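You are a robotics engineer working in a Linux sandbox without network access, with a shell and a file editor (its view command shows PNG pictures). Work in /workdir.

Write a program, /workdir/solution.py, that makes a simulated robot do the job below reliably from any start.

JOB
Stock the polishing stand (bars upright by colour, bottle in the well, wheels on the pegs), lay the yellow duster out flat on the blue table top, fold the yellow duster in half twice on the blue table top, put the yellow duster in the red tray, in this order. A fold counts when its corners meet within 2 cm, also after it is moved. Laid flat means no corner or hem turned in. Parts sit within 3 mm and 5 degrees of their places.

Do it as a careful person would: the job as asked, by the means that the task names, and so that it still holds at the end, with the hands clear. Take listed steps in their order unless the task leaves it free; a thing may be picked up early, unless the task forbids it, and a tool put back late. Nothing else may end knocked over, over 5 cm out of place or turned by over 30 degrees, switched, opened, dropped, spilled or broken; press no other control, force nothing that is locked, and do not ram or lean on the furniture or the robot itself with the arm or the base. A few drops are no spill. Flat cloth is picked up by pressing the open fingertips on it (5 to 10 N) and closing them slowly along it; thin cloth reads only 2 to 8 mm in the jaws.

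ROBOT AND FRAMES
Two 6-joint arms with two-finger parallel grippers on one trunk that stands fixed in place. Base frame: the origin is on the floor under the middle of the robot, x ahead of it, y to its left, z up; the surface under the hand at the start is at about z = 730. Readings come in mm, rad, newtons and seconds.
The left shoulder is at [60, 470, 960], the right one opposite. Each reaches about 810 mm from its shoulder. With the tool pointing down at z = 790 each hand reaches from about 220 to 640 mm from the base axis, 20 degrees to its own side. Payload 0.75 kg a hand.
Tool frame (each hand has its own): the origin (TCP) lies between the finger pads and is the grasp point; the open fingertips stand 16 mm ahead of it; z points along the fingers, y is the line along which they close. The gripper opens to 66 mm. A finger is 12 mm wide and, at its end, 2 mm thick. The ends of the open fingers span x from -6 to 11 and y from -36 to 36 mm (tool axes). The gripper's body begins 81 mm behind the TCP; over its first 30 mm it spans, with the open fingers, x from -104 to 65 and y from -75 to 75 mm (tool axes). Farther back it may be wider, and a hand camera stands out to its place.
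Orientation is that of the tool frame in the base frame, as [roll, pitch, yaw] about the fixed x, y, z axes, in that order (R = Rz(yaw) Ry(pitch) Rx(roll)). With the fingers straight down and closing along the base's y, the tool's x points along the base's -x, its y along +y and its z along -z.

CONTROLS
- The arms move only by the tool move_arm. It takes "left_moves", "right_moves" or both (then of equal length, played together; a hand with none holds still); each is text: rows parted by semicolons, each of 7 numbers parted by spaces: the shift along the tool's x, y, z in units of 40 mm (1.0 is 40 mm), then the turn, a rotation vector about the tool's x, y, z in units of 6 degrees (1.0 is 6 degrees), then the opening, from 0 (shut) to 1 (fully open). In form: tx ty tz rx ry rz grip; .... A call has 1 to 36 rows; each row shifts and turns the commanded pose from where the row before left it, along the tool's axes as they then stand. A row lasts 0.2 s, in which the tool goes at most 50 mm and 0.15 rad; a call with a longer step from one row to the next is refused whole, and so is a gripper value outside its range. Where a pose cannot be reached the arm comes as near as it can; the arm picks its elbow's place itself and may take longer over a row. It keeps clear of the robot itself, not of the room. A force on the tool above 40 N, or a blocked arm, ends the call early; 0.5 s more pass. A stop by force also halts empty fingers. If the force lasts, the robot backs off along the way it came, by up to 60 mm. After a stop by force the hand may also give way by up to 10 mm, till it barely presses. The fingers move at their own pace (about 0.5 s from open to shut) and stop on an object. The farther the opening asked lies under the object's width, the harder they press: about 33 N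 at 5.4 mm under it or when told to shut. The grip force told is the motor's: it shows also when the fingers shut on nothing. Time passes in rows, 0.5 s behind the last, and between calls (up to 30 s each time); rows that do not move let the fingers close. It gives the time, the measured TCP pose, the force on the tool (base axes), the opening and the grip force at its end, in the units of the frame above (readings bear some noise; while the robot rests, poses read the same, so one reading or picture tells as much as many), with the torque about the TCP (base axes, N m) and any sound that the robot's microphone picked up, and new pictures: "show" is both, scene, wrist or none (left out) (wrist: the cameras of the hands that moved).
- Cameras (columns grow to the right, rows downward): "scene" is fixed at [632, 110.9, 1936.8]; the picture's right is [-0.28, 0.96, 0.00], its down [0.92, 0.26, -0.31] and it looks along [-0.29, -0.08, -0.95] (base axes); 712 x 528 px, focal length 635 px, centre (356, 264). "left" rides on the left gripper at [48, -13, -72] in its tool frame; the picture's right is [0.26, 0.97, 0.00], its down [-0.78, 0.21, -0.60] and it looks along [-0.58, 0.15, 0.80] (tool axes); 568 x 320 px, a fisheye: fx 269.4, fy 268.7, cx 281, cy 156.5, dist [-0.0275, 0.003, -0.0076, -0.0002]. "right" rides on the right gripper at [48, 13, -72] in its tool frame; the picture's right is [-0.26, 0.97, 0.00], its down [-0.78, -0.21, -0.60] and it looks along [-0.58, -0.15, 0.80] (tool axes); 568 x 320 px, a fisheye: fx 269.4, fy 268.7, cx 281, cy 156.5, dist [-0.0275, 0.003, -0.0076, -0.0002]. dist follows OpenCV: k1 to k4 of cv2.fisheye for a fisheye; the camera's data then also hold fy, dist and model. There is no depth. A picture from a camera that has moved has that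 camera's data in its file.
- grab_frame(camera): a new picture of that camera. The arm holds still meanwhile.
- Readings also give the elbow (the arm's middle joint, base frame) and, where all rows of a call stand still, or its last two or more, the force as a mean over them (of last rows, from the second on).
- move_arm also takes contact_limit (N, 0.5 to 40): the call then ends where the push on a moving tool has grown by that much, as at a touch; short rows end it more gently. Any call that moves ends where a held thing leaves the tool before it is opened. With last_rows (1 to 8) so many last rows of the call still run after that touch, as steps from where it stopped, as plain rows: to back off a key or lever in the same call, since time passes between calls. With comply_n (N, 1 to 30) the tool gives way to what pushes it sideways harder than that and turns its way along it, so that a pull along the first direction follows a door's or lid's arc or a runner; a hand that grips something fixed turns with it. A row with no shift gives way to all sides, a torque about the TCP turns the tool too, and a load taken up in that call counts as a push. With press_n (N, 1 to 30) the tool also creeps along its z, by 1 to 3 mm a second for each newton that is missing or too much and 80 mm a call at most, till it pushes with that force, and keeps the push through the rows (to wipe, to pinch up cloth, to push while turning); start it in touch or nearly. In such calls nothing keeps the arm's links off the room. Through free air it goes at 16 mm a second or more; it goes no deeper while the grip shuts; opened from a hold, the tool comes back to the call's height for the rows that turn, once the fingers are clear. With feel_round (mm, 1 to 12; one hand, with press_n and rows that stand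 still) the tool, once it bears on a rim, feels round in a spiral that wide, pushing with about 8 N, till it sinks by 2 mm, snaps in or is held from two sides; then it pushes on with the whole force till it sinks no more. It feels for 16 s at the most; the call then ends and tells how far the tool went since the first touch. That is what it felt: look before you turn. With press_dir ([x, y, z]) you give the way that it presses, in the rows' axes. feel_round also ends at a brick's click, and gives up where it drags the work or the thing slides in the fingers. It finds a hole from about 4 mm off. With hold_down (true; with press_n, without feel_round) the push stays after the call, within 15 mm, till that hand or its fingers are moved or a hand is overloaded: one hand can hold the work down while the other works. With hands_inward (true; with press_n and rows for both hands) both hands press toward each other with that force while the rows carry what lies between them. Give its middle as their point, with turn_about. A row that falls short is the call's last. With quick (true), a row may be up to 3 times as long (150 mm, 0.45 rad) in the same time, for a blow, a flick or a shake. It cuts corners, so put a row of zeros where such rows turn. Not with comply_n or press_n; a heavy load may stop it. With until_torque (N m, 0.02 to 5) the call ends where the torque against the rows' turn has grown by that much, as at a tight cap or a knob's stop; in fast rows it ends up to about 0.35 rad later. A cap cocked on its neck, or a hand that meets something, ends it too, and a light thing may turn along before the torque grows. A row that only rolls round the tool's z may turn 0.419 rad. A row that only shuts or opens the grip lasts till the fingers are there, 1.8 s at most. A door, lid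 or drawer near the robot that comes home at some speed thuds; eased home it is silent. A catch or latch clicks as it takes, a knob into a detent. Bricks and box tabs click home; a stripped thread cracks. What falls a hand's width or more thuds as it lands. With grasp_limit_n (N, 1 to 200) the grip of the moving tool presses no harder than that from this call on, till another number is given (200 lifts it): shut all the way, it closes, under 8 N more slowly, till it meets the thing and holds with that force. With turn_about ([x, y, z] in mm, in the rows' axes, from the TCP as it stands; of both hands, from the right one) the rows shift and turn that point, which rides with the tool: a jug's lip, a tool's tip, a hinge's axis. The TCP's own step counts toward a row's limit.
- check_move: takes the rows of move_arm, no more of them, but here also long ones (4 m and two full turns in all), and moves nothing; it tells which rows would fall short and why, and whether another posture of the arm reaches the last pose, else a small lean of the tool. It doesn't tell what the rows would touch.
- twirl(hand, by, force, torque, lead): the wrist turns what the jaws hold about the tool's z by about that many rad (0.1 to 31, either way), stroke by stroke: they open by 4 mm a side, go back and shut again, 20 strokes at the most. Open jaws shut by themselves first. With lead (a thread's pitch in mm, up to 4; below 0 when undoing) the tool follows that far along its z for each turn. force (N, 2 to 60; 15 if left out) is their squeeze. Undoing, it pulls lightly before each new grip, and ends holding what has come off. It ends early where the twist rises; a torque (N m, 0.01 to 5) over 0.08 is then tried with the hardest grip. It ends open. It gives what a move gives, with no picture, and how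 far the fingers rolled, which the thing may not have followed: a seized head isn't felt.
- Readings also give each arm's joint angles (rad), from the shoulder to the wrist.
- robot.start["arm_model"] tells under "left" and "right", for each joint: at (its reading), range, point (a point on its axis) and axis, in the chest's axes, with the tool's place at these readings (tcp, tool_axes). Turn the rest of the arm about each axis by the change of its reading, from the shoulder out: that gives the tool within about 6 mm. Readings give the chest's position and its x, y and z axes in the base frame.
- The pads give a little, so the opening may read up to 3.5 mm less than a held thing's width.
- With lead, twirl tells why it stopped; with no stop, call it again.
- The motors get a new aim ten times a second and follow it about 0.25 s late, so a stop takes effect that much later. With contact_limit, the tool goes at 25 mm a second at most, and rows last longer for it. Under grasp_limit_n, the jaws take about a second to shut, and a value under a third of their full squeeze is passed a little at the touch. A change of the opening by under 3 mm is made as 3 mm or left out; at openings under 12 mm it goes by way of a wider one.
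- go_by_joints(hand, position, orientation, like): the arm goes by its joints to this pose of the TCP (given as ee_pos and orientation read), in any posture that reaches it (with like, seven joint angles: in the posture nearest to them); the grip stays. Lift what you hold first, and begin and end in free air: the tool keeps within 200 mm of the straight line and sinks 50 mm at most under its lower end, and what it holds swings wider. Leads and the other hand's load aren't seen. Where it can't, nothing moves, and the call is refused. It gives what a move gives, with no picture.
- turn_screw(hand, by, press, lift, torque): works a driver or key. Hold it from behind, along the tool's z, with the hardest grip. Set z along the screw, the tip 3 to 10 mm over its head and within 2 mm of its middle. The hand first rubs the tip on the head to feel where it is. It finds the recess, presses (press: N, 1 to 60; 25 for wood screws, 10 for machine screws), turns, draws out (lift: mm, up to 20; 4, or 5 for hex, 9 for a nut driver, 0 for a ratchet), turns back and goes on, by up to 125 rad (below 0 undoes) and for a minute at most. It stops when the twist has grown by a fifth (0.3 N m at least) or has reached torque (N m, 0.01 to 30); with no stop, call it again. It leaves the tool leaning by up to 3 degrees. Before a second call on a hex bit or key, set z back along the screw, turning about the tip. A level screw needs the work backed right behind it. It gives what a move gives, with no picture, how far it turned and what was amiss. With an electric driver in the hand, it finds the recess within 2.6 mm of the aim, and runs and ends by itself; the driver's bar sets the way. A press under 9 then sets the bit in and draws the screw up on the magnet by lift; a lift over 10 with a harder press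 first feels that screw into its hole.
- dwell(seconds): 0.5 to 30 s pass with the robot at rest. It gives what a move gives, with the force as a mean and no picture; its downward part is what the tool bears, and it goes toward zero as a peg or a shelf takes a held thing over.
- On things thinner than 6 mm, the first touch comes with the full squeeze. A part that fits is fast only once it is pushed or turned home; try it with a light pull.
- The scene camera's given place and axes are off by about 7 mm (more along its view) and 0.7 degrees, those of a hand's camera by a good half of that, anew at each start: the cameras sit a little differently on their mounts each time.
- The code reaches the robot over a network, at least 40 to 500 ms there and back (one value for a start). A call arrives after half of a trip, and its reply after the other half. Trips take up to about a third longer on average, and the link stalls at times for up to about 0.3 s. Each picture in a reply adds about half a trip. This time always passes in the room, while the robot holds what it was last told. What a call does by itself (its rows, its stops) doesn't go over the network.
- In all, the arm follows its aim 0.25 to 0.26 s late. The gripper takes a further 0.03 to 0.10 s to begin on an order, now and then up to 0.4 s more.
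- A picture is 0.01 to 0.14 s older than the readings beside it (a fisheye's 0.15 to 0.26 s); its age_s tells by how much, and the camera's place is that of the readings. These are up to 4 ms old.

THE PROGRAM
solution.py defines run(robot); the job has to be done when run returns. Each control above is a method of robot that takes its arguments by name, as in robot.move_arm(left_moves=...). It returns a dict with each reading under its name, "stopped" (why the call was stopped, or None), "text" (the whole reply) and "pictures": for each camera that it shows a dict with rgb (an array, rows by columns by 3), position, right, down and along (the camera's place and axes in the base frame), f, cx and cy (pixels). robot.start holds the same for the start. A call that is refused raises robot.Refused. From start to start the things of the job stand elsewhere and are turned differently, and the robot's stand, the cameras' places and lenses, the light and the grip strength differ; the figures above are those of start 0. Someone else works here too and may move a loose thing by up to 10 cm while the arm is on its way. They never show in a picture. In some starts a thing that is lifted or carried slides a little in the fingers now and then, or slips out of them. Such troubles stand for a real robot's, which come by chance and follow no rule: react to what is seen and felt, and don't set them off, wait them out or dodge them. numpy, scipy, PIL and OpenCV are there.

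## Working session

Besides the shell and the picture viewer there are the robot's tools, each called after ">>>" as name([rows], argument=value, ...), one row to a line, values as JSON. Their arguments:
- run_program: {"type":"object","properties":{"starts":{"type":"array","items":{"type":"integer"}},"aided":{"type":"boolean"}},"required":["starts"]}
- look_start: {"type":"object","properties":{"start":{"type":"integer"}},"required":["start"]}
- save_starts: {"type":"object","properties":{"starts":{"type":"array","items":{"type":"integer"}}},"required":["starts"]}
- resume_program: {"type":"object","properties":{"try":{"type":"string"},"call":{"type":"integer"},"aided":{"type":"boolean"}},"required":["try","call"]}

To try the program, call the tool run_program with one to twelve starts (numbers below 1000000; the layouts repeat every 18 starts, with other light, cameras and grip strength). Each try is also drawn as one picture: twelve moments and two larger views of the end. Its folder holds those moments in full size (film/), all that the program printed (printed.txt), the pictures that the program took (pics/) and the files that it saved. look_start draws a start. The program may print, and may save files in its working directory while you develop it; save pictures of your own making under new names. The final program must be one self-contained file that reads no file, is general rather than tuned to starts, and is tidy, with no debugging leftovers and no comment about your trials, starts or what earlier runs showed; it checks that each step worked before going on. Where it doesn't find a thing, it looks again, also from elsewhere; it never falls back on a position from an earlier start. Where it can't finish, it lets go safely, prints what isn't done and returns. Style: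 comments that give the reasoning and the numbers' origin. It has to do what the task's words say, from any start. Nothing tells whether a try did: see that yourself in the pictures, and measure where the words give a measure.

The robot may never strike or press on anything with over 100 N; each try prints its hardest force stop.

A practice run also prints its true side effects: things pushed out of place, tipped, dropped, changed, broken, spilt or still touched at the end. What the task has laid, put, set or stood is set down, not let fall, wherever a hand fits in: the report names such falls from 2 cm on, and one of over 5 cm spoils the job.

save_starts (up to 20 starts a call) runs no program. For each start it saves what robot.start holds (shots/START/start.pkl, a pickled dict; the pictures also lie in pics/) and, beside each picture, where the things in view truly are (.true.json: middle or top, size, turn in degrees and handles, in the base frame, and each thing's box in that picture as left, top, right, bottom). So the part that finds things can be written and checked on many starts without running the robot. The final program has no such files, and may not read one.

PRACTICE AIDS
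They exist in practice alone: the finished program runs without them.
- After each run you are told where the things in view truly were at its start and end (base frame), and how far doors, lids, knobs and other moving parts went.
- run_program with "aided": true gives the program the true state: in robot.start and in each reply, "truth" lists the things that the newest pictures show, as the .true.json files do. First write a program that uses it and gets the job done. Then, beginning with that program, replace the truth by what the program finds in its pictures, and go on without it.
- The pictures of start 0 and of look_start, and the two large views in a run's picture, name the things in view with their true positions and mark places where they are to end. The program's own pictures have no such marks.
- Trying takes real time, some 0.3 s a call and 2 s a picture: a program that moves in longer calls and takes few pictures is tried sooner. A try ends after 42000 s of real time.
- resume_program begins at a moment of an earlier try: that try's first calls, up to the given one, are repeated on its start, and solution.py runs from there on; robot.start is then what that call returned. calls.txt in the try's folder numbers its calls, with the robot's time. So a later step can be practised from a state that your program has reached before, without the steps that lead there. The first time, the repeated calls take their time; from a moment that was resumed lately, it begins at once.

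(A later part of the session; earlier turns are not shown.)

```bash
cd /workdir && cat src/80_fold.py src/90_job.py src/55_cloth.py
```

```text
# ---------------------------------------------------------------- folding, and the tray
#
# A pinch on the table gets only the top layer. So the doubled duster is laid with its left end on the tray's rim,
# where a finger can get under it, and the second fold leaves a bulge that serves the same purpose.

HALF = SIDE / 2
SPINE_SPAN = 46.0                       # a pinch this wide bends the duster sharply where the first fold is to be
STRIP_HALF = HALF / 2 - 4               # from the doubled duster's open edge to its middle line; the fold's bend takes the rest
OVERHANG = 24.0                         # with less the end slides off the rim, with more it sags into the tray
RAMP_LOSS = 2.0                         # what the ramp up to the rim takes of the length, less the hems' roundness
CREST = 28.0                            # the second fold's bulge is highest so far inside its outline
# Height and slant in degrees of the finger that is to get under that bulge: just clear of the table, then scraping on it.
SCOOPS = [(3.0, 42), (1.0, 42), (-1.0, 32)]
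GAPE = 40.0


def double_lay(run):
    """How far before their end, and how high, the fingertips go as they lay the doubled duster. The hems touch down
    on a shallow ramp, so that the table sweeps curled corners open; the longer the `run`, the surer."""
    return [(run, HALF + 14), (run, HALF - 7), (0.45 * run, 90), (28, 45), (3, 23), (0, 20)]


def gliding(arm, stations, speed):
    """A path from where a hand stands through stations. Each has a point for the fingertips and, in degrees,
    the heading, the lean, and how far the fingers trail behind as the hand goes to its left."""
    heading, pitch, back = Rotation.from_matrix(arm.pose.R @ DOWN).as_euler("ZXY", degrees=True)
    rows = paced([(*tips(arm), heading, -back, -pitch), *((*point, *angles) for point, *angles in stations)], speed)
    return [tips_at(row[:3], *row[3:] * (DEG, DEG, -DEG)) for row in rows[1:]]


def levelled(pose, point):
    """A hand that leans as at this pose, but with its jaws level and its fingertips at a point."""
    heading, _, back = Rotation.from_matrix(pose.R @ DOWN).as_euler("ZXY")
    return tips_at(point, heading, -back)


def gaping(shut, width, way=UP):
    """The pose at which only the finger on the side `way` has moved to open the jaws to a width."""
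    return shut.moved(width / 2 * shut.R[:, 1] * np.sign(shut.R[:, 1] @ way))


K = dict(spy=False)  # dbg


class Folder(Spreader):

    def rim_before(self, point):
        """The nearest point of the outer edge of the tray's rim along the lane."""
        return self.tray((self.tray.inv()(at(point, 0))[0], -TRAY_HALF, 0))[:2]

    def fold_first(self, cloth):
        """Lift the duster by its middle line, so that the halves hang down evenly and no corner is bent in the jaws.
        Then draw it onto the table toward the robot, with the hems trailing."""
        _, ahead, _ = cloth.frame()
        corners = cloth.quad()
        right, left = (corners[np.argsort(side * corners @ left_of(ahead))[:2]].mean(0) for side in (1, -1))
        across = unit(left - right)
        # The near half comes to lie underneath, where the fold's bend takes 7 mm more of it.
        centre, width = cloth.chord((left + right) / 2 + 3.5 * ahead, across, 24)
        pair = self.best_pair(*(self.pinch_options(arm, centre + (side * (width / 2 - 13) + 2) * across, across, (0,), SPINE_SPAN)
                                for arm, side in zip(self.arms, (1, -1))))
        if not pair:
            self.slide(cloth, -angle_of(ahead), self.bed - (5, 8))
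            raise Lost
        # The slack that the duster lay with is drawn out, so that the fold runs straight between the hands.
        apart = self.pinch_both(*pair[1:], SPINE_SPAN, together=True) + np.clip(0.7 * (SIDE - width), 0, 6)
        goals = {arm: arm.pose.raised(TABLE_Z + 32 - tips(arm)[2]) for arm in self.arms}
        for _ in range(2):              # the aims have crept under the table top, so the first call falls short
            self.bear({arm: line(arm.pose, goal, 10) for arm, goal in goals.items()})
        x = max(PLATFORM_X + 140, self.tray.p[0] - TRAY_HALF + 5)
        end, here = np.array([x, self.rim_before((x + 60, 0))[1] + OVERHANG + RAMP_LOSS - HALF]), (tips(self.left) + tips(self.right)) / 2
        run = min(230.0, self.farthest - 70 - x)
        while run > 155 and norm(end + (run, -apart / 2) - self.right.shoulder[:2]) > 740:      # farther out the hand has to lean too much
            run -= 5
        note("run", run)
        points = [at(here, 70), at(here, HALF + 26), *(at(end + step * X, height + TRAY_RIM / 2) for step, height in double_lay(run))]
        self.carry_both(points[:4], apart, 15, slope=TRAY_RIM / apart)
        self.carry_both(points[4:], apart, 22, slope=TRAY_RIM / apart)
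        # The rear fingers stay while the jaws open, and then stroke down what stood in them.
        widths = (13.0, 32.0, 50.0)
        self.play({arm: [arm.pose.moved((-width / 2, 0, 0)) for width in widths] for arm in self.arms}, dict.fromkeys(self.arms, widths))
        self.play({arm: through([arm.pose, *(levelled(arm.pose, at(tips(arm)[:2] - 28 * X, floor + height)) for height in (12, 70))], 10)
                   for arm, floor in zip(self.arms, (TRAY_RIM, 0))})

    def strip_ends(self, cloth):
        """The point at which the strip's middle line crosses the rim, and its right end. Both are taken from the
        open edge, on which the corners lie."""
        middle, ahead, _ = cloth.frame()
        left = left_of(ahead)
        on_rim = middle + (self.rim_before(middle) - middle) @ left * left
        crossing = cloth_in(cloth.view, TRAY_RIM + 2).edge(on_rim - 14 * left, ahead, 8) + 14 * left - STRIP_HALF * ahead
        return crossing, cloth.edge(cloth.edge(middle - (HALF - 26) * left, ahead, 15) - STRIP_HALF * ahead, -left, 40)

    def overhang(self, cloth):
        return SIDE - RAMP_LOSS - norm(np.subtract(*self.strip_ends(cloth)))

    def drift(self, end, way):
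        """How far the strip's end, last seen at `end`, has since been drawn along `way`; nil if a hand hides it."""
        cloth = cloth_in(self.look(), 2 * LAYER)
        offsets = cloth.outline[cloth.free] - end if cloth else np.zeros((0, 2))
        shifts = offsets[(np.abs(cross(offsets, way)) < 40) & (np.abs(offsets @ way) < 20)] @ way
        note("drift", len(shifts), float(np.median(shifts)) if len(shifts) else 0, np.round(np.array(true(self, "yellow duster")[0]["own_corners"])[self.order] - (0, 0, 730)).astype(int).tolist() if true(self, "yellow duster") else "")
        return (np.median(shifts) if len(shifts) > 25 else 0.0) * way

    def fold_second(self, cloth):
        """Take both layers flat between the fingers where they overhang the rim, and lay that end on the other."""
        arm, (crossing, right) = self.left, self.strip_ends(cloth)
        ahead = cloth.frame()[1]
        left, heading, low = left_of(ahead), angle_of(ahead), TRAY_FLOOR + 2.5

        def hand(inside, height, width):
            return gaping(tips_at(at(crossing + inside * left, height), heading, 0, -45 * DEG), max(width, 6))

        note("overhang", self.overhang(cloth), "skew", (crossing - right) @ ahead)
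        self.fly(arm, hand(45, 80, GAPE), opening=GAPE)
        self.go(arm, hand(45, 9, GAPE), hand(34, low, GAPE), hand(15, low, GAPE), speed=12)
        widths = closing(GAPE, 7)
        self.play({arm: [hand(11, np.interp(width, (13, GAPE), (TRAY_RIM + 3, low)), width) for width in widths]}, {arm: widths})
        self.check_hold(arm)
        if arm.width < 2.1:             # two layers read more, so one has stayed behind: draw the end to its place
            note("ONE LAYER", arm.width)
            self.go(arm, arm.pose.moved(np.r_[np.clip(2 * (OVERHANG + 3 - self.overhang(cloth)), -6, 10) * left, 3]), speed=5)
            raise Lost
        # The end may sag, so the length of the duster tells better than the picture how deep the grip is.
        held, right = tips(arm)[:2], right + self.drift(right, left)
        depth, skew = SIDE - RAMP_LOSS - (held - right) @ left, (crossing - right) @ ahead
        hinge = right + (held - crossing) @ ahead * ahead + HALF * left
        # The arc is 2 mm slack, lest it drag the lower half, and ends 1 mm far, since the end creeps back as it is let go.
        radius, goal = HALF - depth - 2, at(hinge - (HALF - depth + 1) * left, 20)
        # The fingers turn with the end as far as the arm's reach allows, lest they crease it.
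        last = max(pitch for pitch in range(-30, 41, 2) if pitch == -30 or arm.room(tips_at(goal - (0, 25, 0), heading, 0, pitch * DEG)) > 0.02)
        note("grip", arm.width, "depth", depth, "last", last)
        stations = [(at(hinge + radius * np.cos(angle * DEG) * left + skew * max(0.0, 1 - angle / 70) * ahead,
                        radius * np.sin(angle * DEG) + LAYER * (1 + angle / 90)), heading / DEG, 0, np.interp(angle, (40, 90, 130), (45, 0, -last)))
                    for angle in (25, 45, 70, 90, 115, 140, 160)]
        stations.append((goal, heading / DEG, 0, -last))
        self.bear({arm: gliding(arm, stations[:4], 14)})
        drift = np.r_[self.drift(right, left), 0]
        self.bear({arm: gliding(arm, [(point + drift, *angles) for point, *angles in stations[4:]], 14)})
        note("laid", arm.width, tips(arm) - goal)
        # The finger under the end is drawn out, and the other one strokes the end down.
        out, height = np.r_[-left, 0], tips(arm)[2]
        opened = [gaping(arm.pose, width, -out) for width in (13, 20)]
        self.play({arm: opened}, {arm: (13, 20)})
        self.go(arm, opened[-1].moved(24 * out + (TABLE_Z + 15 - height) * UP), opened[-1].moved(28 * out + 50 * UP), speed=10)

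    def scoop(self, fold, ahead, height, pitch):
        """Shut the slanting jaws on a fold. The lower fingertip slides in under it at this height, and the upper one
        comes straight down on its crest; any other way it would pull the top layer along."""
        arm, out, widths = self.left, np.r_[left_of(ahead), 0], np.r_[GAPE + 4, closing(GAPE + 4, 4)]
        path = [gaping(tips_at(at(fold, height) + (gap * np.cos(pitch) - CREST) * out, angle_of(ahead), -8 * DEG, -pitch), gap)
                for gap in widths.clip(13)]
        note("scoop", height, min(map(arm.room, path)), self.obstacles().clearance(path[0](hand_points(44))), self.obstacles().clearance(path[-1](hand_points(6))))
        self.fly(arm, path[0].raised(60), opening=widths[0])
        self.go(arm, path[0].raised(4), speed=15)
        self.settle({arm: path[0]})
        if K["spy"]: wpeek(self, "before")  # dbg
        self.play({arm: path[1:]}, {arm: widths[1:]})
        if K["spy"]: wpeek(self, "held")  # dbg

    def into_tray(self, cloth):
        """Take the packet by its second fold, which bulges so that a slanting finger slides under it, and draw it
        over the rim into the tray. Hung up, its layers would shift on each other."""
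        arm, (middle, ahead, _) = self.left, cloth.frame()
        for height, pitch in SCOOPS:
            self.scoop(cloth.edge(middle, left_of(ahead), 15), ahead, height, pitch * DEG)
            if holding(arm):
                break
            self.let_go(arm)
        self.check_hold(arm)
        way, heading = self.tray.R[:2, 1], self.tray.yaw / DEG
        end = self.tray.p[:2] + (HALF / 2 - 8) * way
        stations = [(at(tips(arm)[:2] + 12 * way, 40), angle_of(ahead) / DEG, -8, pitch)]
        stations += [(at(end - step * way, height), heading, -8, trail)
                     for step, height, trail in ((170, 70, 30), (70, 70, 28), (15, 36, 28), (0, 15, 25))]
        if K["spy"]: self.bear({arm: gliding(arm, stations[:2], 14)}); wpeek(self, "lifted"); stations = stations[2:]  # dbg
        self.bear({arm: gliding(arm, stations, 14)})
        if K["spy"]: wpeek(self, "laid")  # dbg
        self.let_go(arm)

    def is_flat(self, cloth):
        return cloth.flat(BLUNT + 4)

    def is_strip(self, cloth):
        return cloth.folded(SIDE) and abs(self.overhang(cloth) - OVERHANG) < 21

    def is_packet(self, cloth):
        return cloth.folded(HALF)

    def is_stowed(self, cloth):
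        return self.is_packet(cloth) and np.abs((cloth.outline - self.tray.p[:2]) @ self.tray.R[:2, :2]).max() < TRAY_HALF

    def fold_and_stow(self, cloth):
        """Take the flat duster through both folds and into the tray. False if it has to be spread anew."""
        # Each step, the height at which the outline then lies, and the tests for the states before and after it.
        for step, height, unchanged, worked in ((self.fold_first, 2 * LAYER, self.is_flat, self.is_strip),
                                                (self.fold_second, 3 * LAYER, self.is_strip, self.is_packet),
                                                (self.into_tray, 3 * LAYER + TRAY_FLOOR, self.is_packet, self.is_stowed)):
            for _ in range(4):
                with suppress(Failed):  # the picture tells what has come of it
                    step(cloth)
                self.release()
                cloth = self.duster(height)
                report(self, step.__name__, cloth, worked(cloth))  # dbg
                if worked(cloth) or not unchanged(cloth):
                    break
            if not worked(cloth):
                return False
        return True
# ---------------------------------------------------------------- the job

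class Worker(Folder):

    def survey(self):
        self.calibrate()
        if not any(self.find_tray(self.look()) for _ in range(3)):
            raise Failed("the tray was not found")

    def see_to_duster(self):
        """Spread, fold and stow the duster, anew if a fold comes out untidy."""
        while not self.fold_and_stow(self.spread()):
            print("The duster came out untidy, and is spread anew.")

    def give_up(self):
        """Set down whatever the hands hold, and take them out of the way."""
        for arm in self.arms:
            if arm.opening == 0 and arm.width >= 16:        # a part; it ends 60 mm at most under the fingertips
                self.go(arm, arm.pose.raised(min(0.0, TABLE_Z + FLIGHT - tips(arm)[2])), speed=10)
                for _ in range(2):
                    self.press(arm, 4, FLIGHT / 2)
                self.hold_still({arm: FULL_OPEN}, 3)
                self.go(arm, hovering(arm.pose, FLIGHT), speed=10)
        self.release()

    def attempt(self, work, words):
        """Do a part of the job. If that fails, let go and say so."""
        try:
            work()
        except Failed as reason:
            print("Not done: %s (%s)." % (words, reason))
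            with suppress(Failed):
                self.give_up()
            return False
        return True


def run(robot):
    worker = Worker(robot)
    if worker.attempt(worker.survey, "the whole job"):
        stocked = worker.attempt(worker.stock, "stocking the stand")
        worker.attempt(worker.see_to_duster, "folding the duster and putting it in the tray")
        if stocked:                     # the duster has been swung about beside the stand, so that is checked once more
            worker.attempt(worker.stock, "stocking the stand")
# ---------------------------------------------------------------- seeing the duster

SIDE = 292.0                            # of the square duster, measured in pictures of it lying flat
STEP = 2.0
BLUNT = 10.0                            # a corner that stays so far inside the square is turned in
SHORTEST_HEM = 85.0                     # on less there is no room for both hands


def cross(a, b):
    return a[..., 0] * b[..., 1] - a[..., 1] * b[..., 0]


def meeting(first, second):
    """Where two lines, a point and a direction each, cross."""
    (a, u), (b, v) = first, second
    return a + u * cross(b - a, v) / (cross(u, v) + 1e-9)


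class Corner:
    """A point of the outline with the directions of the two borders that leave it."""

    def __init__(self, point, legs, bow, view):
        self.point, self.legs = point, legs
        self.inward = unit(legs[0] + legs[1])
        self.angle = np.arccos(np.clip(legs[0] @ legs[1], -1, 1))
        # How unlike the duster's own corner it is, whose hems run straight and at a right angle: 1 to 2 for those.
        self.doubt = abs(self.angle - np.pi / 2) / (10 * DEG) + bow / 2
        # Folds make corners too, but mostly blunt ones, and their bulges are unevenly lit.
        grid = np.array([(a, b, 1) for a in range(5, 50, 3) for b in range(5, 50, 3) if a + b < 62], float)
        shade = np.log(view.colours(view.project(grid @ [[*legs[0], 0], [*legs[1], 0], at(point, 2)]), 0.5)[:, :2].mean(1) + 4)
        uneven = np.std(shade - grid @ np.linalg.lstsq(grid, shade, rcond=None)[0])
        self.chance = 1 / (1 + np.exp(max(0.0, self.angle - np.pi / 2) / (10 * DEG)) * (uneven / 0.06) ** 1.6)

    @property
    def clean(self):
        return self.doubt < 3.3

    def inside(self, depth):
        return self.point + depth * self.inward


class Hem:
    """A straight stretch of the outline from a corner on; a whole one ends at the next corner."""

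    def __init__(self, start, end, side, whole, chance=1.0, doubt=0.0):
        self.start, self.end, self.whole, self.chance, self.doubt = start, end, whole, chance, doubt
        self.way, self.length = unit(end - start), norm(end - start)
        self.inward = side * left_of(self.way)


class Cloth:
    """The duster's outline on the table, counterclockwise, with a point every STEP mm."""

    def __init__(self, view, blob, height):
        self.view = view
        contours = cv2.findContours(blob.astype(np.uint8), cv2.RETR_EXTERNAL, cv2.CHAIN_APPROX_NONE)[0]
        pixels = gaussian_filter1d(max(contours, key=len)[:, 0].astype(float), 1.0, axis=0, mode="wrap")
        pixels = self.on_edge(pixels)
        points = view.lift(pixels, height)[:, :2]
        if cross(points, np.roll(points, -1, 0)).sum() < 0:
            points = points[::-1]
        along = np.r_[0, np.cumsum(norm(points - np.roll(points, -1, 0)))]
        self.outline = np.array([np.interp(np.arange(0, along[-1], STEP), along[:-1], axis) for axis in points.T]).T
        self.area = cross(points, np.roll(points, -1, 0)).sum() / 2
        self.middle = view.lift(mask_pixels(blob).mean(0), height)[:2]
        pixels = view.project(np.c_[self.outline, np.full(len(self.outline), TABLE_Z + height)])
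        columns, rows = np.rint(pixels).astype(int).T
        self.free = view.shows(pixels) & grown(view.clear, -3)[rows.clip(0, blob.shape[0] - 1),
                                                               columns.clip(0, blob.shape[1] - 1)]

    def on_edge(self, pixels):
        """Move border pixels to where the colour is half way from yellow to its surroundings."""
        along = unit(np.roll(pixels, -2, 0) - np.roll(pixels, 2, 0))
        normals, offsets = np.c_[-along[:, 1], along[:, 0]], np.arange(-3, 3.1, 0.5)
        yellow = self.view.colours(pixels[:, None] + offsets[:, None] * normals[:, None]) @ (1.0, 0.3, -1.0)
        change = np.diff(yellow, axis=1) ** 2
        shift = change @ (offsets[1:] - 0.25) / (change.sum(1) + 1e-6)
        return pixels + gaussian_filter1d(shift, 1.0, mode="wrap")[:, None] * normals

    def corners(self):
        """The outline's convex bends, sharpest first."""
        points, span = self.outline, int(30 / STEP)
        back, ahead = unit(np.roll(points, span, 0) - points), unit(np.roll(points, -span, 0) - points)
        angles = np.arctan2(cross(ahead, back), np.sum(ahead * back, 1)) % (2 * np.pi)
        found = []
        for k in np.argsort(angles):
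            around = np.arange(k - span, k + span + 1) % len(points)
            if angles[k] > 140 * DEG or angles[around].min() < angles[k] or not self.free[around[5:-5]].all():
                continue
            lines, bow = [], 0.0
            for side in (1, -1):
                leg = (k + side * np.arange(int(8 / STEP), int(60 / STEP))) % len(points)
                leg = points[leg[self.free[leg]]] if self.free[leg].sum() > 8 else points[leg]
                axes = np.linalg.svd(leg - leg.mean(0))[2]
                lines.append((leg.mean(0), axes[0] * np.sign(axes[0] @ (leg.mean(0) - points[k]))))
                bow = max(bow, np.abs((leg - leg.mean(0)) @ axes[1]).max())
            meet = meeting(*lines)
            blunt = norm(meet - points[k])
            found.append(Corner(meet if blunt < 8 else points[k], (lines[0][1], lines[1][1]), max(bow, blunt / 3), self.view))
        return found

    def hems(self):
        """The straight stretches of the outline that begin at a corner."""
        corners, found = [corner for corner in self.corners() if corner.doubt < 4.5], []
        for corner, side in itertools.product(corners, (1, -1)):
            first = np.argmin(norm(self.outline - corner.point))
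            indices = (first + side * np.arange(int((SIDE + 24) / STEP))) % len(self.outline)
            run = self.outline[indices] - corner.point
            for k in range(len(run) - 1, int(SHORTEST_HEM / STEP), -1):
                way, length = unit(run[k]), norm(run[k])
                if (np.abs(cross(run[:k], way)).max() < 4 + length / 30 and way @ corner.legs[side < 0] > np.cos(20 * DEG)
                        and length > SHORTEST_HEM and self.free[indices[:k]].mean() > 0.8):
                    partners = [other for other in corners if norm(other.point - corner.point - run[k]) < 28
                                and norm(other.point - corner.point) > SIDE - 30]
                    if not partners or partners[0].chance < corner.chance:
                        found.append(Hem(corner.point, corner.point + run[k], side, False, corner.chance, corner.doubt))
                    if partners and side > 0:
                        # A fold across the duster has two square corners as well, so a whole hem is less sure.
                        other = partners[0]
                        chance = np.sort([corner.chance, other.chance]) @ (0.3, 0.7) - 0.15
                        found.append(Hem(corner.point, other.point, side, True, chance, max(corner.doubt, other.doubt)))
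                    break
        return found

    def rectangle(self):
        """Corners of the rectangle along whose sides most of the outline runs, counterclockwise."""
        points = self.outline[self.free]
        (x, y), size, angle = cv2.minAreaRect(points.astype(np.float32))

        def misses(v):
            local = np.abs((points - v[:2]) @ rot_z(v[2])[:2, :2])
            return (local - v[3:]).max(1)

        v = least_squares(misses, [x, y, angle * DEG, size[0] / 2, size[1] / 2], loss="cauchy",
                          f_scale=2.0, x_scale=[1, 1, 0.01, 1, 1]).x
        return v[:2] + (v[3:] * [(1, 1), (-1, 1), (-1, -1), (1, -1)]) @ rot_z(v[2])[:2, :2].T

    def frame(self):
        """That rectangle's middle, the direction of its sides that point away from the robot, and its depth and width."""
        corners = self.rectangle()
        sides = np.roll(corners, -1, 0) - corners
        k = np.argmax(unit(sides)[:, 0])
        return corners.mean(0), unit(sides[k]), norm(sides[[k, k - 1]])

    def chord(self, point, way, half_width=12.0):
        """The middle and the length of the cloth's extent along `way` through a point."""
        offsets = self.outline - point
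        along = offsets[np.abs(cross(offsets, way)) < half_width] @ way
        if not along.min(initial=0) < 0 < along.max(initial=0):
            raise Lost
        back, front = np.median(along[along < 0]), np.median(along[along > 0])
        return point + (back + front) / 2 * way, front - back

    def edge(self, point, way, half_width):
        """Where that extent ends."""
        middle, length = self.chord(point, way, half_width)
        return middle + length / 2 * way

    def nearest(self, point):
        return self.outline[np.argmin(norm(self.outline - point))]

    def square(self):
        """Whether the whole square shows, its corners perhaps turned in."""
        return np.abs(sides_of(self.rectangle()) - SIDE).max() < 22

    def quad(self):
        """Where the hems would meet if they ran straight on at each corner of that rectangle."""
        corners, meets = self.rectangle(), []
        for k, corner in enumerate(corners):
            lines = []
            for other in corners[[k - 1, k - 3]]:
                way, offsets = unit(other - corner), self.outline - corner
                along, aside = offsets @ way, cross(way, offsets)
                near = (np.abs(aside) < 25) & (along > 30) & (along < 150)
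                fit = least_squares(lambda v: v[0] + v[1] * along[near] / 100 - aside[near], [0, 0], loss="cauchy").x if near.any() else (0, 0)
                lines.append((corner + fit[0] * left_of(way), way + fit[1] / 100 * left_of(way)))
            meets.append(meeting(*lines))
        return np.array(meets)

    def shortfalls(self):
        """How far the outline stays from each of those points."""
        return np.array([norm(self.outline - corner).min() for corner in self.quad()])

    def sides(self):
        """The hems of that square, less what is turned in at their ends."""
        corners, trims = self.quad(), [1.4 * short * (short > BLUNT) for short in self.shortfalls().clip(0, 35)]
        ways = unit(corners - np.roll(corners, 1, 0))
        return [Hem(corners[k - 1] + trims[k - 1] * ways[k], corners[k] - trims[k] * ways[k], 1, True,
                    1 - 0.6 * (trims[k - 1] > 0) - 0.6 * (trims[k] > 0)) for k in range(4)]

    def flat(self, blunt):
        return (self.area > 0.96 * SIDE ** 2 and np.abs(sides_of(self.rectangle()) - SIDE).max() < 14
                and sides_of(self.quad()).min() > SIDE - 24 and self.shortfalls().max() < blunt)

    def slack_corners(self):
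        """The ends of the diagonals that ripples have shortened. The corners' roundness takes 8 mm of a taut one."""
        ends = np.array([self.nearest(corner) for corner in self.quad()])
        return ends[norm(ends - np.roll(ends, 2, 0)) < SIDE * 2 ** 0.5 - 13]

    def folded(self, length):
        """Whether the outline is a neat rectangle, half the duster's side by `length`. A fold's bend takes up to 5 mm,
        and layers that miss each other by 2 cm add 1 cm or more."""
        size = np.sort(self.frame()[2])
        excess = (size / (SIDE / 2, length) - 1) * SIDE / 2
        return -11 < excess.min() and excess.max() < 10 and self.area > 0.93 * size.prod() and self.shortfalls().max() < 18


def sides_of(corners):
    return norm(corners - np.roll(corners, -1, 0))


def cloth_in(view, height=2.0):
    """The duster as a picture shows it, taken to lie so high over the table; None if it doesn't show."""
    # The arms are known only roughly by their poses. Better, all that is neither duster nor table hides something.
    known, view.clear = view.clear, np.ones_like(view.clear)
    yellow, (u, v) = view.painted("yellow"), (view.chroma - view.reference).transpose(2, 0, 1)
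    view.clear = known | grown(grown(yellow | (v - u > -0.2) & (view.light > 22), 2), -2)
    found = blobs(grown(grown(yellow, 2), -2), 300)
    return Cloth(view, found[0], height) if found else None
```

```bash
cd /workdir && cat src/45_room.py src/30_world.py; ls dev | head -200; cat b.sh; cat dev/main_f.py
```

```text
# ---------------------------------------------------------------- keeping the hand clear

TIP_X = 3.4                             # the middle of the fingertips along the tool's x
FLIGHT = 105.0                          # over the table; the tallest thing, the bottle in its well, is 86


def spaced(*ranges):
    return np.array(list(itertools.product(*(np.linspace(a, b, int((b - a) / 14) + 2) if b > a else [a]
                                             for a, b in ranges))))


# The gripper's body as described, and a box round the camera.
HAND_BODY = np.vstack([spaced((-104, 65), (-75, 75), (-81, -81)), spaced((30, 72), (-34, 34), (-61, -61)),
                       spaced((72, 72), (-34, 34), (-110, -75)), spaced((65, 65), (-75, 75), (-125, -95)),
                       spaced((-104, -104), (-40, 40), (-125, -95)), spaced((45, 45), (-40, 40), (-200, -140))])


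def hand_points(width):
    """Points on the hand in the tool frame. The fingers widen and thicken from their tips on."""
    fingers = [(x, side * (width / 2 + out), TIP - up) for up in range(0, 76, 6) for side in (-1, 1)
               for x in (-1.4 - 0.19 * up, 8.2 + 0.15 * up) for out in (0.0, 2 + 0.6 * up)]
    return np.vstack([fingers, HAND_BODY])


class Columns:
    """Obstacles as upright columns: (pose, half sizes, rounding, top over the table) each."""

    def __init__(self, columns):
        self.middles = np.array([pose.p[:2] for pose, *_ in columns])
        self.turns = np.exp(-1j * np.array([pose.yaw for pose, *_ in columns]))
        self.halves, self.radii, self.tops = (np.array([column[k] for column in columns], float) for k in (1, 2, 3))

    def clearance(self, points):
        local = ((points[:, None, :2] - self.middles) @ (1, 1j)) * self.turns
        dx, dy = np.abs(local.real) - self.halves[:, 0], np.abs(local.imag) - self.halves[:, 1]
        aside = np.hypot(dx.clip(0), dy.clip(0)) + np.maximum(dx, dy).clip(None, 0) - self.radii
        over = points[:, 2:] - TABLE_Z - self.tops
        return (np.hypot(aside.clip(0), over.clip(0)) + np.maximum(aside, over).clip(None, 0)).min()


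class Pilot(Finder):
    """Moves the hands between the things."""

    def obstacles(self, but=None):
        stand = self.stand
        columns = [(on_table(PLATFORM_X - 500, 0), (500, 590), 0, PLATFORM_Z - TABLE_Z),
                   (self.table * Pose((TABLE_HALF[0] + 470, 0, 0)), (500, 2000), 0, 2000),    # the wall's rails
                   (stand * Pose((np.mean(RACK[:2]), np.mean(RACK[2:]), 0)),
                    (np.ptp(RACK[:2]) / 2, np.ptp(RACK[2:]) / 2), 0, RACK_TOP),
                   (stand * Pose((*WELL, 0)), (0, 0), WELL_RADIUS, RACK_TOP)]
        columns += [(stand * Pose((*peg, 0)), (0, 0), 5, PEG_TOP) for peg in PEGS]
        columns += [(self.tray * Pose(R=rot_z(k * np.pi / 2)) * Pose((TRAY_HALF - 3, 0, 0)), (3, TRAY_HALF), 0, TRAY_RIM)
                    for k in range(4)]
        for part in self.loose + self.seated:
            if part is but:
                continue
            top = part.points[:, 2].max() - TABLE_Z
            if part.upright and part.kind != "bar":
                columns.append((part.pose, (0, 0), SHAPES[part.kind][:, 0].max(), top))
            else:
                (x, y), size, angle = cv2.minAreaRect(part.points[:, :2].astype(np.float32))
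                columns.append((on_table(x, y, angle * DEG), np.divide(size, 2), 0, top))
        return Columns(columns)

    def fly(self, arm, goal, load=np.zeros((0, 3)), opening=None, but=None):
        """Swing to a goal, by the lowest arc that keeps the hand and its load (tool frame) clear."""
        columns, here = self.obstacles(but), arm.pose
        points = np.vstack([hand_points(max(arm.width, opening or 0)), load])
        enough = min(15.0, columns.clearance(here(points)) - 3, columns.clearance(goal(points)) - 3)
        ways = []
        for height in (0, FLIGHT + 10, FLIGHT + 50, FLIGHT + 100):
            a, b = (pose.raised(max(0.0, TABLE_Z + height - pose(points)[:, 2].min())) for pose in (here, goal))
            path = (line(here, a) if a.p[2] > here.p[2] else []) + arm.swing(b, a)
            path += line(b, goal) if b.p[2] > goal.p[2] else []
            ways.append((min(columns.clearance(pose(points)) for pose in path), path))
            if ways[-1][0] > enough:
                break
        return self.play({arm: max(ways, key=lambda way: way[0])[1]}, None if opening is None else {arm: opening})
# ---------------------------------------------------------------- the fixed things and calibration

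# The stand in its own frame (middle of the plate, on the table), measured in close pictures of it.
PLATE_HALF, PLATE_TOP, RACK_TOP, PEG_TOP = (62.0, 130.0), 8.0, 26.5, 38.0
STAND_BOX = (-62.0, 62.0, -130.0, 130.0, 0.0, RACK_TOP)
RACK = (11.3, 62.3, -70.5, 130.4)
POCKETS = [(36.7, 28.0 + 60.1 * k) for k in (-1, 0, 1)]
TAG_X, TAG_HALF = (13.7, 21.4), 17.0
WELL, WELL_RADIUS = (35.0, -100.0), 23.0
PEGS = [(-25.0, 85.2 * k) for k in (1, 0, -1)]
BAR_COLOURS = ("blue", "green", "brown")


def stand_edges():
    (x, y), z = PLATE_HALF, PLATE_TOP
    edges = [edge_line((-x, -y, z), (-x, y, z), (1, 0, 0), RED),
             edge_line((-x, -y, z), (10, -y, z), (0, 1, 0), RED),
             edge_line((-x, y, z), (5, y, z), (0, -1, 0), RED),
             edge_box(*RACK, RACK_TOP, RED, 1),
             edge_ring((*WELL, RACK_TOP - 0.6), WELL_RADIUS, RED, 1),
             edge_ring((WELL[0] - 0.2, WELL[1], RACK_TOP - 0.6), 16.8, RED, -1)]
    for px, py in POCKETS:
        edges.append(edge_box(*TAG_X, py - TAG_HALF, py + TAG_HALF, RACK_TOP, (0.5, 0.2, 0.3), -1, 2.5))
        # The far wall's chamfer is bright, so that edge shows 1.6 mm short of the opening's.
        edges.append(edge_box(px - 12.6, px + 10.7, py - 19.0, py + 19.0, RACK_TOP, GREEN, -1))
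    return np.vstack(edges)


def table_edges():
    """The near edge and both ends of the blue top; the far edge lies in the wall's shade."""
    x, y = TABLE_HALF - 0.7             # the rim is a little rounded
    return np.vstack([edge_line((-x, -y, 0), (-x, y, 0), (1, 0, 0), BLUISH, 10),
                      edge_line((-x, -y, 0), (x, -y, 0), (0, 1, 0), BLUE, 10),
                      edge_line((-x, y, 0), (x, y, 0), (0, -1, 0), BLUE, 10)])


def fingertip_edges(width):
    """The outline of both fingertips as the hand camera sees it, in the tool frame."""
    edges = []
    for side in (-1, 1):
        near, far = np.array([8.2, side * width / 2, TIP]), np.array([-1.4, side * width / 2, TIP])
        edges += [edge_line(near, far, (0, -side, 0), LIGHT, 0.8),
                  edge_line(near + (0, side * 0.5, 0), near + (1.4, side * 9.0, -14), (0, 0, 1), LIGHT, 1.2),
                  edge_line(far, far + (-2.1, 0, -14), (0, -side, 0), LIGHT, 1.2)]
    return np.vstack(edges)


STAND_EDGES, TABLE_EDGES = stand_edges(), table_edges()


def finger_bodies(width):
    """Corner points of two convex bodies that hold the fingers, in the tool frame."""
    return [np.array([(x, side * (width / 2 + y), z) for z, xs, ys in
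                      ((TIP, (-2, 9), (0, 2)), (-35, (-11, 16), (0, 36)), (-62, (-16, 24), (0, 46)))
                      for x in xs for y in ys]) for side in (-1, 1)]


def box_points(x0, x1, y0, y1, z0, z1):
    return np.array(list(itertools.product((x0, x1), (y0, y1), (z0, z1))), float)


def arm_bodies(arm):
    """Corner points of convex bodies that hold an arm, in the base frame."""
    elbow, wrist = arm.joints_at(arm.q)
    cube, pose = box_points(-55, 55, -55, 55, -55, 55), arm.pose
    return [np.vstack([cube + arm.shoulder, cube + elbow]), np.vstack([cube + elbow, cube + wrist]),
            pose(box_points(-115, 70, -80, 80, -200, -60)), *(pose(body) for body in finger_bodies(arm.width))]


class World(Mover):
    """The robot with what its cameras have learnt about its own errors and the fixed things.

    The joints' readings are off by a constant angle each, and every camera sits a little off its
    given place. All of these are fitted together to the edges of the stand and of the table.
    """

    # How far each unknown may be expected to be off: a little over what the robot's description gives.
    SPREAD = {"scene": [6.0, 6.0, 12.0] + [0.7 * DEG] * 3, "stand": [50.0, 50.0, 0.2], "table": [50.0, 50.0, 0.2]}
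    for hand in ("left", "right"):
        SPREAD[hand] = [0.7 * DEG] * 3 + [3 * DEG] * 3
        SPREAD[hand + " mount"] = [4.0, 4.0, 6.0] + [0.3 * DEG] * 3

    def __init__(self, robot):
        super().__init__(robot)
        self.errors = {name: np.zeros(len(spread)) for name, spread in self.SPREAD.items()}
        pictures = robot.start["pictures"]
        self.given = {"scene": given_pose(pictures["scene"])}
        for arm in self.arms:
            self.given[arm.name] = arm.read_pose.inv() * given_pose(pictures[arm.name])
        self.sightings, self.references = [], {}
        self.tag_votes = np.zeros((len(POCKETS), len(BAR_COLOURS)))

    def mount(self, arm, errors=None):
        """The hand camera in the tool frame."""
        error = (errors or self.errors)[arm.name + " mount"]
        return self.given[arm.name].moved(error[:3], error[3:])

    def camera_pose(self, arm, read_q, errors):
        if arm is None:
            return self.given["scene"].moved(errors["scene"][:3], errors["scene"][3:])
        return arm.forward(read_q + errors[arm.name]) * self.mount(arm, errors)

    def thing_pose(self, name, errors=None):
        return on_table(*(self.given[name] + (errors or self.errors)[name]))

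    @property
    def stand(self):
        return self.thing_pose("stand")

    @property
    def table(self):
        return self.thing_pose("table")

    def look(self, arm=None):
        """A new picture from an arm's camera, or from the scene camera."""
        name = arm.name if arm else "scene"
        picture = self.robot.grab_frame(camera=name)["pictures"][name]
        read_q = arm.read_q if arm else None
        view = View(picture, self.camera_pose(arm, read_q, self.errors))
        view.arm, view.read_q = arm, read_q
        if arm:
            rows, columns = np.indices(view.clear.shape)
            view.clear = np.hypot(columns - view.lens.centre[0], rows - view.lens.centre[1]) < 265   # the lens's rim
            for body in finger_bodies(arm.width):
                view.cover(arm.pose(body), 3)
        else:
            for body in arm_bodies(self.left) + arm_bodies(self.right):
                view.cover(body, 0)
            view.cover(box_points(-240, PLATFORM_X, -590, 590, PLATFORM_Z - 60, PLATFORM_Z), 0)
        if name not in self.references:
            self.references[name] = view.table_chroma(self.over_table(view.spots(), -10))
        view.reference = self.references[name]
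        return view

    def over_table(self, points, margin=0.0):
        """Which points lie over the blue top, widened by `margin`; till that is found, right ahead."""
        if "table" not in self.given:
            return (np.abs(points[..., :2] - (450, 100)) < (200, 400)).all(-1)
        return (np.abs(self.table.inv()(points)[..., :2]) < TABLE_HALF + margin).all(-1)

    def seen_from(self, view, thing, errors=None):
        """The camera's pose in a thing's frame."""
        errors = errors or self.errors
        if thing == "fingers":
            return self.mount(view.arm, errors)
        return self.thing_pose(thing, errors).inv() * self.camera_pose(view.arm, view.read_q, errors)

    def adjust(self, scale=0.6):
        """Fit all errors to all sightings."""
        names = list(self.SPREAD)
        spread = np.concatenate([self.SPREAD[name] for name in names])
        cuts = np.cumsum([len(self.SPREAD[name]) for name in names])[:-1]

        def residuals(x):
            errors = dict(zip(names, np.split(x, cuts)))
            # Neighbouring samples share their errors, so each counts for less than its own 0.3 px.
            return np.concatenate([x / spread] + [
                softened(matches.misses(self.seen_from(matches.view, thing, errors)), scale) * 0.7
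                for thing, matches in self.sightings])

        x = least_squares(residuals, np.concatenate([self.errors[name] for name in names]),
                          x_scale=spread, max_nfev=12).x
        self.errors = dict(zip(names, np.split(x, cuts)))
        for arm in self.arms:
            arm.offset = self.errors[arm.name]

    def sight_stand(self, view, search):
        """Match the stand's edges, from a camera whose direction may be `search` off. True if found."""
        guess = self.seen_from(view, "stand")
        steps = np.arange(-search, search + 1e-6, 0.8 * DEG) if search else [0.0]
        rolls = (-3 * DEG, 0.0, 3 * DEG) if search else [0.0]
        trials = [guess * Pose(R=rot(turn)) for turn in itertools.product(steps, steps, rolls)]
        trials.sort(key=lambda pose: -edge_score(view, pose, STAND_EDGES[::2]))
        fits = []
        for trial in trials[:4]:
            x, hits, sought = fit_edges(view, STAND_EDGES, lambda x: trial.moved(x[:3], x[3:]),
                                        [10.0] * 3 + [0.05] * 3, (6, 4, 3, 2))
            fits.append((hits, sought, trial.moved(x[:3], x[3:])))
        hits, sought, pose = max(fits, key=lambda fit: fit[0])
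        note("stand seen", view.arm.name, hits, sought)
        if hits < max(50, 0.5 * sought):
            return False
        self.sightings.append(("stand", Matches(view, pose, STAND_EDGES, 2)))
        for k, (_, y) in enumerate(POCKETS):
            pixels = view.project([(np.mean(TAG_X), y + dy, RACK_TOP) for dy in range(-12, 13, 4)], pose)
            columns, rows = np.rint(pixels[view.shows(pixels)]).astype(int).T
            self.tag_votes[k] += [view.painted(colour)[rows, columns].sum() for colour in BAR_COLOURS]
        return True

    def sight_fingers(self, views):
        """Match the fingertips' outline, which ties the camera's mount to the jaws.

        In the mean of several pictures the dark fingers stay sharp and all else blurs to grey.
        """
        arm = views[0].arm
        mean = View(dict(views[0].picture, rgb=np.mean([view.rgb for view in views], 0)), views[0].pose)
        mean.arm = arm
        edges, guess = fingertip_edges(arm.width), self.given[arm.name]
        trials = [guess.moved(shift) for shift in itertools.product(range(-10, 11), range(-8, 9), range(-12, 13, 4))]
        trial = max(trials, key=lambda pose: edge_score(mean, pose, edges[::2]))
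        x, hits, sought = fit_edges(mean, edges, trial.moved, [3.0] * 3, (6, 4, 3, 2))
        note("fingers seen", arm.name, hits, sought, trial.moved(x).p - guess.p)
        if hits > 0.5 * sought:
            self.sightings += 2 * [("fingers", Matches(mean, trial.moved(x), edges, 2))]

    def sight_table(self, view, reach):
        matches = Matches(view, self.seen_from(view, "table"), TABLE_EDGES, reach)
        self.sightings.append(("table", matches))

    def park(self, *arms):
        """Beside the shoulders the hands hide nothing of the table from above."""
        paths = {}
        for arm in arms or self.arms:
            outward = np.sign(arm.shoulder[1])
            goal = Pose(arm.shoulder + (215, outward * 170, 10), hand_turn(outward * 20 * DEG))
            for pose in (goal, arm.pose.toward(goal, 0.5).raised(100), arm.pose.raised(100)):
                if arm.strayed:
                    note("STRAYED", arm.name)
                    self.regain_posture(arm, pose)
            if norm(arm.pose.p - goal.p) > 40:
                paths[arm] = arm.swing(goal)
        if paths and not self.play(paths):
            for arm in paths:
                was = arm.aim_R  # dbg
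                arm.find_aim()
                if norm(rotvec(was @ arm.aim_R.T)) > 0.015: note("AIM", arm.name, rotvec(was @ arm.aim_R.T) * 1000)  # dbg

    def blue_middle(self, view):
        """The table's middle by the blue in the scene camera's picture, good to 1 cm. The platform may hide the
        near edge, so the distance is taken from the far one, of which the last 9 mm don't show as blue."""
        blue = blobs((norm(view.chroma - view.reference) < 0.09) & view.clear, 5000)
        if not blue:
            return None
        low, high = np.percentile(view.lift(mask_pixels(grown(blue[0], -2)), 0), (1, 99), axis=0)
        return high[0] + 9 - TABLE_HALF[0], (low[1] + high[1]) / 2

    def find_table_and_stand(self, view):
        """First places of both in the scene camera's picture. True if they are found."""
        def best_of(edges, trials, blur):
            return max(trials, key=lambda t: edge_score(view, on_table(*t).inv() * view.pose, edges, blur))

        middle = self.blue_middle(view)
        if not middle:
            return False
        trials = itertools.product(middle[0] + np.arange(-10, 11, 10), middle[1] + np.arange(-100, 101, 10),
                                   np.arange(-8, 9, 2) * DEG)
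        self.given["table"] = np.array(best_of(TABLE_EDGES[::2], trials, 3.0))

        grey = blobs(grown(grown(view.painted("grey") & self.over_table(view.spots(), -15), -2), 2), 1500)
        if not grey:
            return False
        middle = np.median(view.lift(mask_pixels(grey[0]), 12), 0)
        trials = itertools.product(middle[0] + np.arange(-18, 19, 6), middle[1] + np.arange(-18, 19, 6),
                                   np.arange(-180, 180, 4) * DEG)
        self.given["stand"] = np.array(best_of(STAND_EDGES[::3], trials, 2.0))
        for reach in (6, 4, 2, 2):
            self.sightings = [("stand", Matches(view, self.seen_from(view, "stand"), STAND_EDGES, reach))]
            self.sight_table(view, 2 * reach)
            self.adjust(reach / 4)
        matches = self.sightings[0][1]
        note("scene stand", matches.hits(self.seen_from(view, "stand")), matches.sought, self.stand.p, self.table.p)
        return matches.hits(self.seen_from(view, "stand")) > 0.45 * matches.sought

    def viewpoint(self, arm, target, yaw, lean, lowest=150.0):
        """The nearest pose in reach whose camera has `target` in the free part of its picture."""
        R = hand_turn(yaw, lean)
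        sight = R @ unit(np.array([-0.4, -0.08 * np.sign(self.given[arm.name].p[1]), 0.92]))
        for distance in range(150, 560, 20):
            pose = Pose(target - distance * sight - R @ self.given[arm.name].p, R)
            if (pose.p[2] > TABLE_Z + lowest and arm.room(pose) > 0.03 and pose.p[0] > PLATFORM_X + 60
                    and pose.p[0] < self.table.p[0] + TABLE_HALF[0] - 150):
                return pose
        return None

    def calibrate(self):
        self.park()
        if not any(self.find_table_and_stand(self.look()) for _ in range(3)):
            raise Failed("the stand and the table were not found")
        # Views of the stand that differ in heading and lean separate the joints' errors;
        # views along the table's edges carry the fit into the rest of the left arm's work space.
        plans = {self.right: [(0, 0), (50, 10), (-45, 0), (80, 25), (10, -20), (25, 30)],
                 self.left: [(-55, 20), (-85, 30), (-30, 35), (-110, 20), (-65, 40)]}
        for arm, turns in plans.items():
            views, seen = [], 0
            for yaw, lean in turns:
                pose = self.viewpoint(arm, self.stand.p, yaw * DEG, lean * DEG)
                if pose is None or seen == 4:
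                    continue
                self.play({arm: arm.swing(pose)})
                views.append(self.look(arm))
                if self.sight_stand(views[-1], 2.4 * DEG if seen else 8.8 * DEG):
                    seen += 1
                    self.adjust()
            if not seen:
                raise Failed("the %s hand's camera did not find the stand" % arm.name)
            for spot, yaw in (((-170, -50), -130), ((-150, 330), 70)) if arm is self.left else (((-170, -250), 120),):
                pose = self.viewpoint(arm, self.table((*spot, 0)), yaw * DEG, 0.0)
                if pose is not None:
                    self.play({arm: arm.swing(pose)})
                    views.append(self.look(arm))
            self.park(arm)
            self.sight_fingers(views)
            earlier = list(self.sightings)
            for reach in (8, 4, 2):
                self.sightings = list(earlier)
                for view in views:
                    self.sight_table(view, reach)
                self.adjust(max(0.6, reach / 4))
        self.sightings = []             # their pictures take much memory
        off = (self.blue_middle(self.look()) or self.table.p)[0] - self.table.p[0]
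        if abs(off) > 16:               # then the platform's edge was taken for the table's
            self.errors["table"][0] += off
note = cloth_truth = checkpoint = spy_corner = lambda *words: None  # dbg
80_fold_f2t.py
__pycache__
ba0.py
cam0.py
chain.py
crop.py
debug.py
dry.py
emod.py
exp.py
exp_old.py
fing.py
fk.sh
fl.sh
folds.py
folds_159.py
folds_old.py
folds_old2.py
folds_old3.py
folds_old4.py
fq.sh
hang.pkl
hm.py
hs.sh
kin0.py
last.sh
lg.py
lib.py
loss.py
main_c1.py
main_c2.py
main_cal.py
main_d1.py
main_d2.py
main_d3.py
main_d4.py
main_e1.py
main_e2.py
main_e3.py
main_e4.py
main_f.py
main_f1.py
main_fr.py
main_g.py
main_g1.py
main_g2.py
main_g3.py
main_g4.py
main_h.py
main_h1.py
main_h2.py
main_h3.py
main_k1.py
main_k2.py
main_k3.py
main_k4.py
main_k5.py
main_p1.py
main_p2.py
main_p3.py
main_s1.py
main_t.py
main_w1.py
o.sh
o1.txt
o2.txt
off.py
old_80_fold_142.py
old_80_fold_152.py
pin.py
queue.txt
raw.py
rect.py
rect2.py
replay.py
resume.txt
see.sh
seq.py
sfit.pkl
sfit.py
sq.py
surv163.pkl
sv.py
t1.py
t10.py
t100.py
t101.py
t102.py
t103.py
t104.py
t105.py
t106.py
t107.py
t108.py
t109.py
t11.py
t110.py
t111.py
t112.py
t113.py
t114.py
t12.py
t13.py
t14.py
t15.py
t16.py
t17.py
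t18.py
t19.py
t2.py
t20.py
t21.py
t22.py
t23.py
t24.py
t25.py
t26.py
t27.py
t28.py
t29.py
t3.py
t30.py
t31.py
t32.py
t33.py
t34.py
t35.py
t36.py
t4.py
t40.py
t41.py
t42.py
t43.py
t44.py
t45.py
t46.py
t47.py
t48.py
t5.py
t50.py
t51.py
t52.py
t6.py
t60.py
t61.py
t62.py
t63.py
t64.py
t7.py
t70.py
t8.py
t80.py
t81.py
t82.py
t83.py
t84.py
t85.py
t86.py
t87.py
t88.py
t89.py
t9.py
t90.py
t91.py
t92.py
t93.py
t94.py
t95.py
t96.py
t97.py
t98.py
t99.py
traymove.py
tri.py
tstat.py
tv.py
#!/bin/sh
cat dev/exp.py dev/folds.py dev/$1.py > /tmp/main.py && python3 build.py /tmp/main.py
import resource
LIMIT = 55 * 60
_next = Spreader.next_move
class Timeout(Exception): pass
def _limited(self, *a):
    if time.time() - _STATE['w0'] > LIMIT: raise Timeout
    return _next(self, *a)
Spreader.next_move = _limited
_run, _attempt = run, Worker.attempt
def _noted(self, work, words):
    ok = _attempt(self, work, words); note('DONE' if ok else 'UNDONE', words); checkpoint(self)
    return ok
Worker.attempt = _noted
def run(robot):
    try:
        _run(Spy(robot))
    except Exception:
        note(traceback.format_exc())
def corner_views(w, corner, out, tag):
    a = w.left; ns = []
    for yaw, lean in ((0, 0), (0, 12), (0, 24), (0, 36), (0, -12), (40, 0), (-40, 0)):
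        pose = w.viewpoint(a, at(corner, 0), bearing(a, corner) + yaw * DEG, lean * DEG, 110)
        poses = [pose.moved(np.r_[s * out, 0]) for s in (-55, 0, 55)] if pose else []
        if poses and min(map(a.room, poses)) > 0.02 and min(w.obstacles().clearance(p(hand_points(66))) for p in poses) > 10:
            for k, p in enumerate(poses):
                w.fly(a, p, opening=66) if not k else w.go(a, p)
                ns.append(w.look(a).number)
            break
    note('CORNER', tag, ns, list(map(float, corner.round(1))), list(map(float, out.round(3))))
_f1b = Folder.fold_first
def _with_views(w, cloth):
    q = cloth.quad(); m = q.mean(0); c = q[np.argmax((q - m) @ (-1, 1))]
    corner_views(w, c, unit(c - m), 'flat')
    _f1b(w, cloth)
_with_views.__name__ = 'fold_first'
Folder.fold_first = _with_views
_report = report
def report(w, tag, cloth, ok=None):
    _report(w, tag, cloth, ok)
    if tag != 'fold_first' and cloth.frame()[2].max() < 175:
        q = cloth.quad(); m = q.mean(0); c = q[np.argmax((q - m) @ (1, -1))]
        corner_views(w, c, unit(c - m), tag); w.park()
```

```bash
cd /workdir && cp -r src src_old17 && ls runs | sed 's/_.*//' | sort -n | uniq -c | tail -22; for r in 163 164 165 166 167; do echo == $r; python3 dev/seq.py $r; done 2>&1 | cut -c1-200
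```

```text
      1 147
      1 148
      1 149
      1 150
      1 151
      1 152
      1 153
      1 154
      1 155
      1 156
      1 157
      1 158
      1 159
      1 160
      1 161
      1 162
     12 163
     12 164
     12 165
     12 166
     12 167
      1 168
== 163
108 29T62W83L93F101 FLAT26T!26R24W!25W22T16T25T31T29T32T27T29T33T33T44T30T27T26T31T37T35F25I25
109 28T47W76L100 FLAT26T30T43T33T25T40T35T50T60W96I97 FLAT26T25T25T37W50W60F96I95L96I95L98I98 FLAT
110 30T!31T49R52W77W!75W99I100F!100I100F77I77L100I101O56L100 FLAT26T24R24W16W30T52W97 FLAT54T40R41W54L46T44W61T33T50W98I98 FLAT49
111 29T60T64W79F68I68R68L!68R68L94I94L96I98O!55R53I53W59T!59T43T52T59W67T48T39T41T40T76F69I69L99I100L94I95O53I54L98I98L98I98O64
112 29T49W90I90L100 FLAT26T38T52W94L!97 FLAT28T14T35W56T31T44W58W96 FLAT28T42W59L92L99I98L96I96O56I55L100 FLAT
113 29T44T39T40W46W99I100 FLAT26T36T57T59R56T60T42T54W66W63W67W67T42T58T72L99I100 FLAT26T29T!29T36W46W98I98 FLAT28T44F28
115 30T40W45W82L99I100 FLAT27T23T22T31W26T38T34T34T40W81F71I70W82L99I99 FLAT26T22T22T55T54T35T68W99I99 FLAT
116 30T50W77L94I94F!93I93L96I99 FLAT28T23T33T40T48W!49W65T54W67T40T48T34W53T47T55T46T37T33T37T44W47T46W49T49W51
118 26T57W85L!86L96 FLAT49T46T45T48W!32T49W44T40T40T31T28T44R47W57T49W84F85L97I97L98I98O58I58W99I99 FLAT
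120 27T33T39T32T47W89L!87L99I99 FLAT28T47T33T36T44W76L92I92L97I98 FLAT27T24T25T22T22T41T34T47T52R52W59F73I72L97 FLAT
121 31T59L100 FLAT28T23T!24T24T36T36T32T26T44T44T33T!34T32T28R29T43T38T40T34T36T37T37T53W64T36W52L53L52T60T52T52T46T38T44T69
123 30T73L78L82L100 FLAT25T30T34W47T42W70W!71L91I93F100I100 FLAT26T26T38T40W!40W!40T34T36T40T48W50T47W85I85L98 FLAT25
== 164
126 29T40F79L101S102 FLAT
127 28T53W!54W88I89L92I95O58
128 31T44T61W100I99L95F73L101I101S102 FLAT
129 29T69R69L100I101 FLAT
132 23T45R44W39L100I100 FLAT!!!!
133 30T57T39W!38W48T57T49T42W73
134 31T50W71L101 FLAT
135 31T44T46T43R42W76L!74W100
137 30T!33T56W77W94I94L69T43W97S101 FLAT53
138 27T39T57T46T41W91I92L100I100S102 FLAT
140 29T47T47W65T43T43T42T32T36T42
142 32T41W44R48W76F73L77F76
== 165
144 29T38W80F100 FLAT
145 28T37T46W68L!67W!67L!67T42T30T46W54T29
146 31T54R56W87L99I100L100I100O62I62L100I101S102 FLAT
147 30T44W70F71L86L87L85L84L81
148 29T50W69L48R50W62T47T35T36T46T40T!41W68
151 30T45W63T42W80W98I99S100 FLAT
152 31T53W91I92L94I94O47I47W99
154 26T45W80F100I100S102 FLAT49T44R50L44W45T36
156 28T35T36T37T43W!43L51W67W97
157 31T58L101 FLAT
158 29T51W!52W90L91L!90L94I95L98I99S101 FLAT
161 29T63T33T48T!51R50W!50W77F38I38L99 FLAT35
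== 166
162 29T37T47W70W95I96L!98I98L90
163 29T48W74W98I98L99I99S101 FLAT
164 31T45T53W54L96I98L97I98O60
165 29T61R61W97I98F71R66I66W99
166 29T35F!36I37T51W90I91L99
168 24T40T63T35T41T61W89
169 30T39W59F52I52W99S101 FLAT34
170 30T53W77F76W100 FLAT
172 26T44W74L99I100S101 FLAT32
174 27T38T45W97S102 FLAT34T39W29
176 28T69L98I98L97I97O55I54W99 FLAT
179 29T52T39T47R46W87F!87
== 167
180 29T70W73O60L98I98S100 FLAT
181 27T32T37W83L98I98L100I99O62I61L100 FLAT!48T39W59T46W57T47W78L81O48I49L59
183 29T60T48T48W42W75T56R56W81F!36I37W47T!49T40T38T46T60T38T46R44W69T60T59T63W75
184 29T51W74L!80L!81L100I100L101I101O54I54W99I100F93I93L99S101 FLAT!!!!49T44W48W53T59T56
186 23T41W53L81W83O63I63W98I99S102 FLAT
187 30T42T33T!34W33T68W70W79F78L99I99S101 FLAT
188 31T54W96I95L93I94O46L99I99S101 FLAT
190 26T43W44W68F75L99S101 FLAT27T22R23W!22T24R25W18T22T29T39T35T34T40W78L!80
192 27T43W82F82I82L101 FLAT52T!28T45W69W71T35T46T30T47T33T36T41W46W87
193 31T56W81L99S101 FLAT
194 28T56W70L!71L!70T38W33T33W40T46T44T39W58T!60T46T46T55T45T45T24T30T37R37T51W67
197 28T56T!56T45T45R45W63W54T50T31T31T77L95I95L97I96O!31T35T32T35T44R43W55T42T32T32
```

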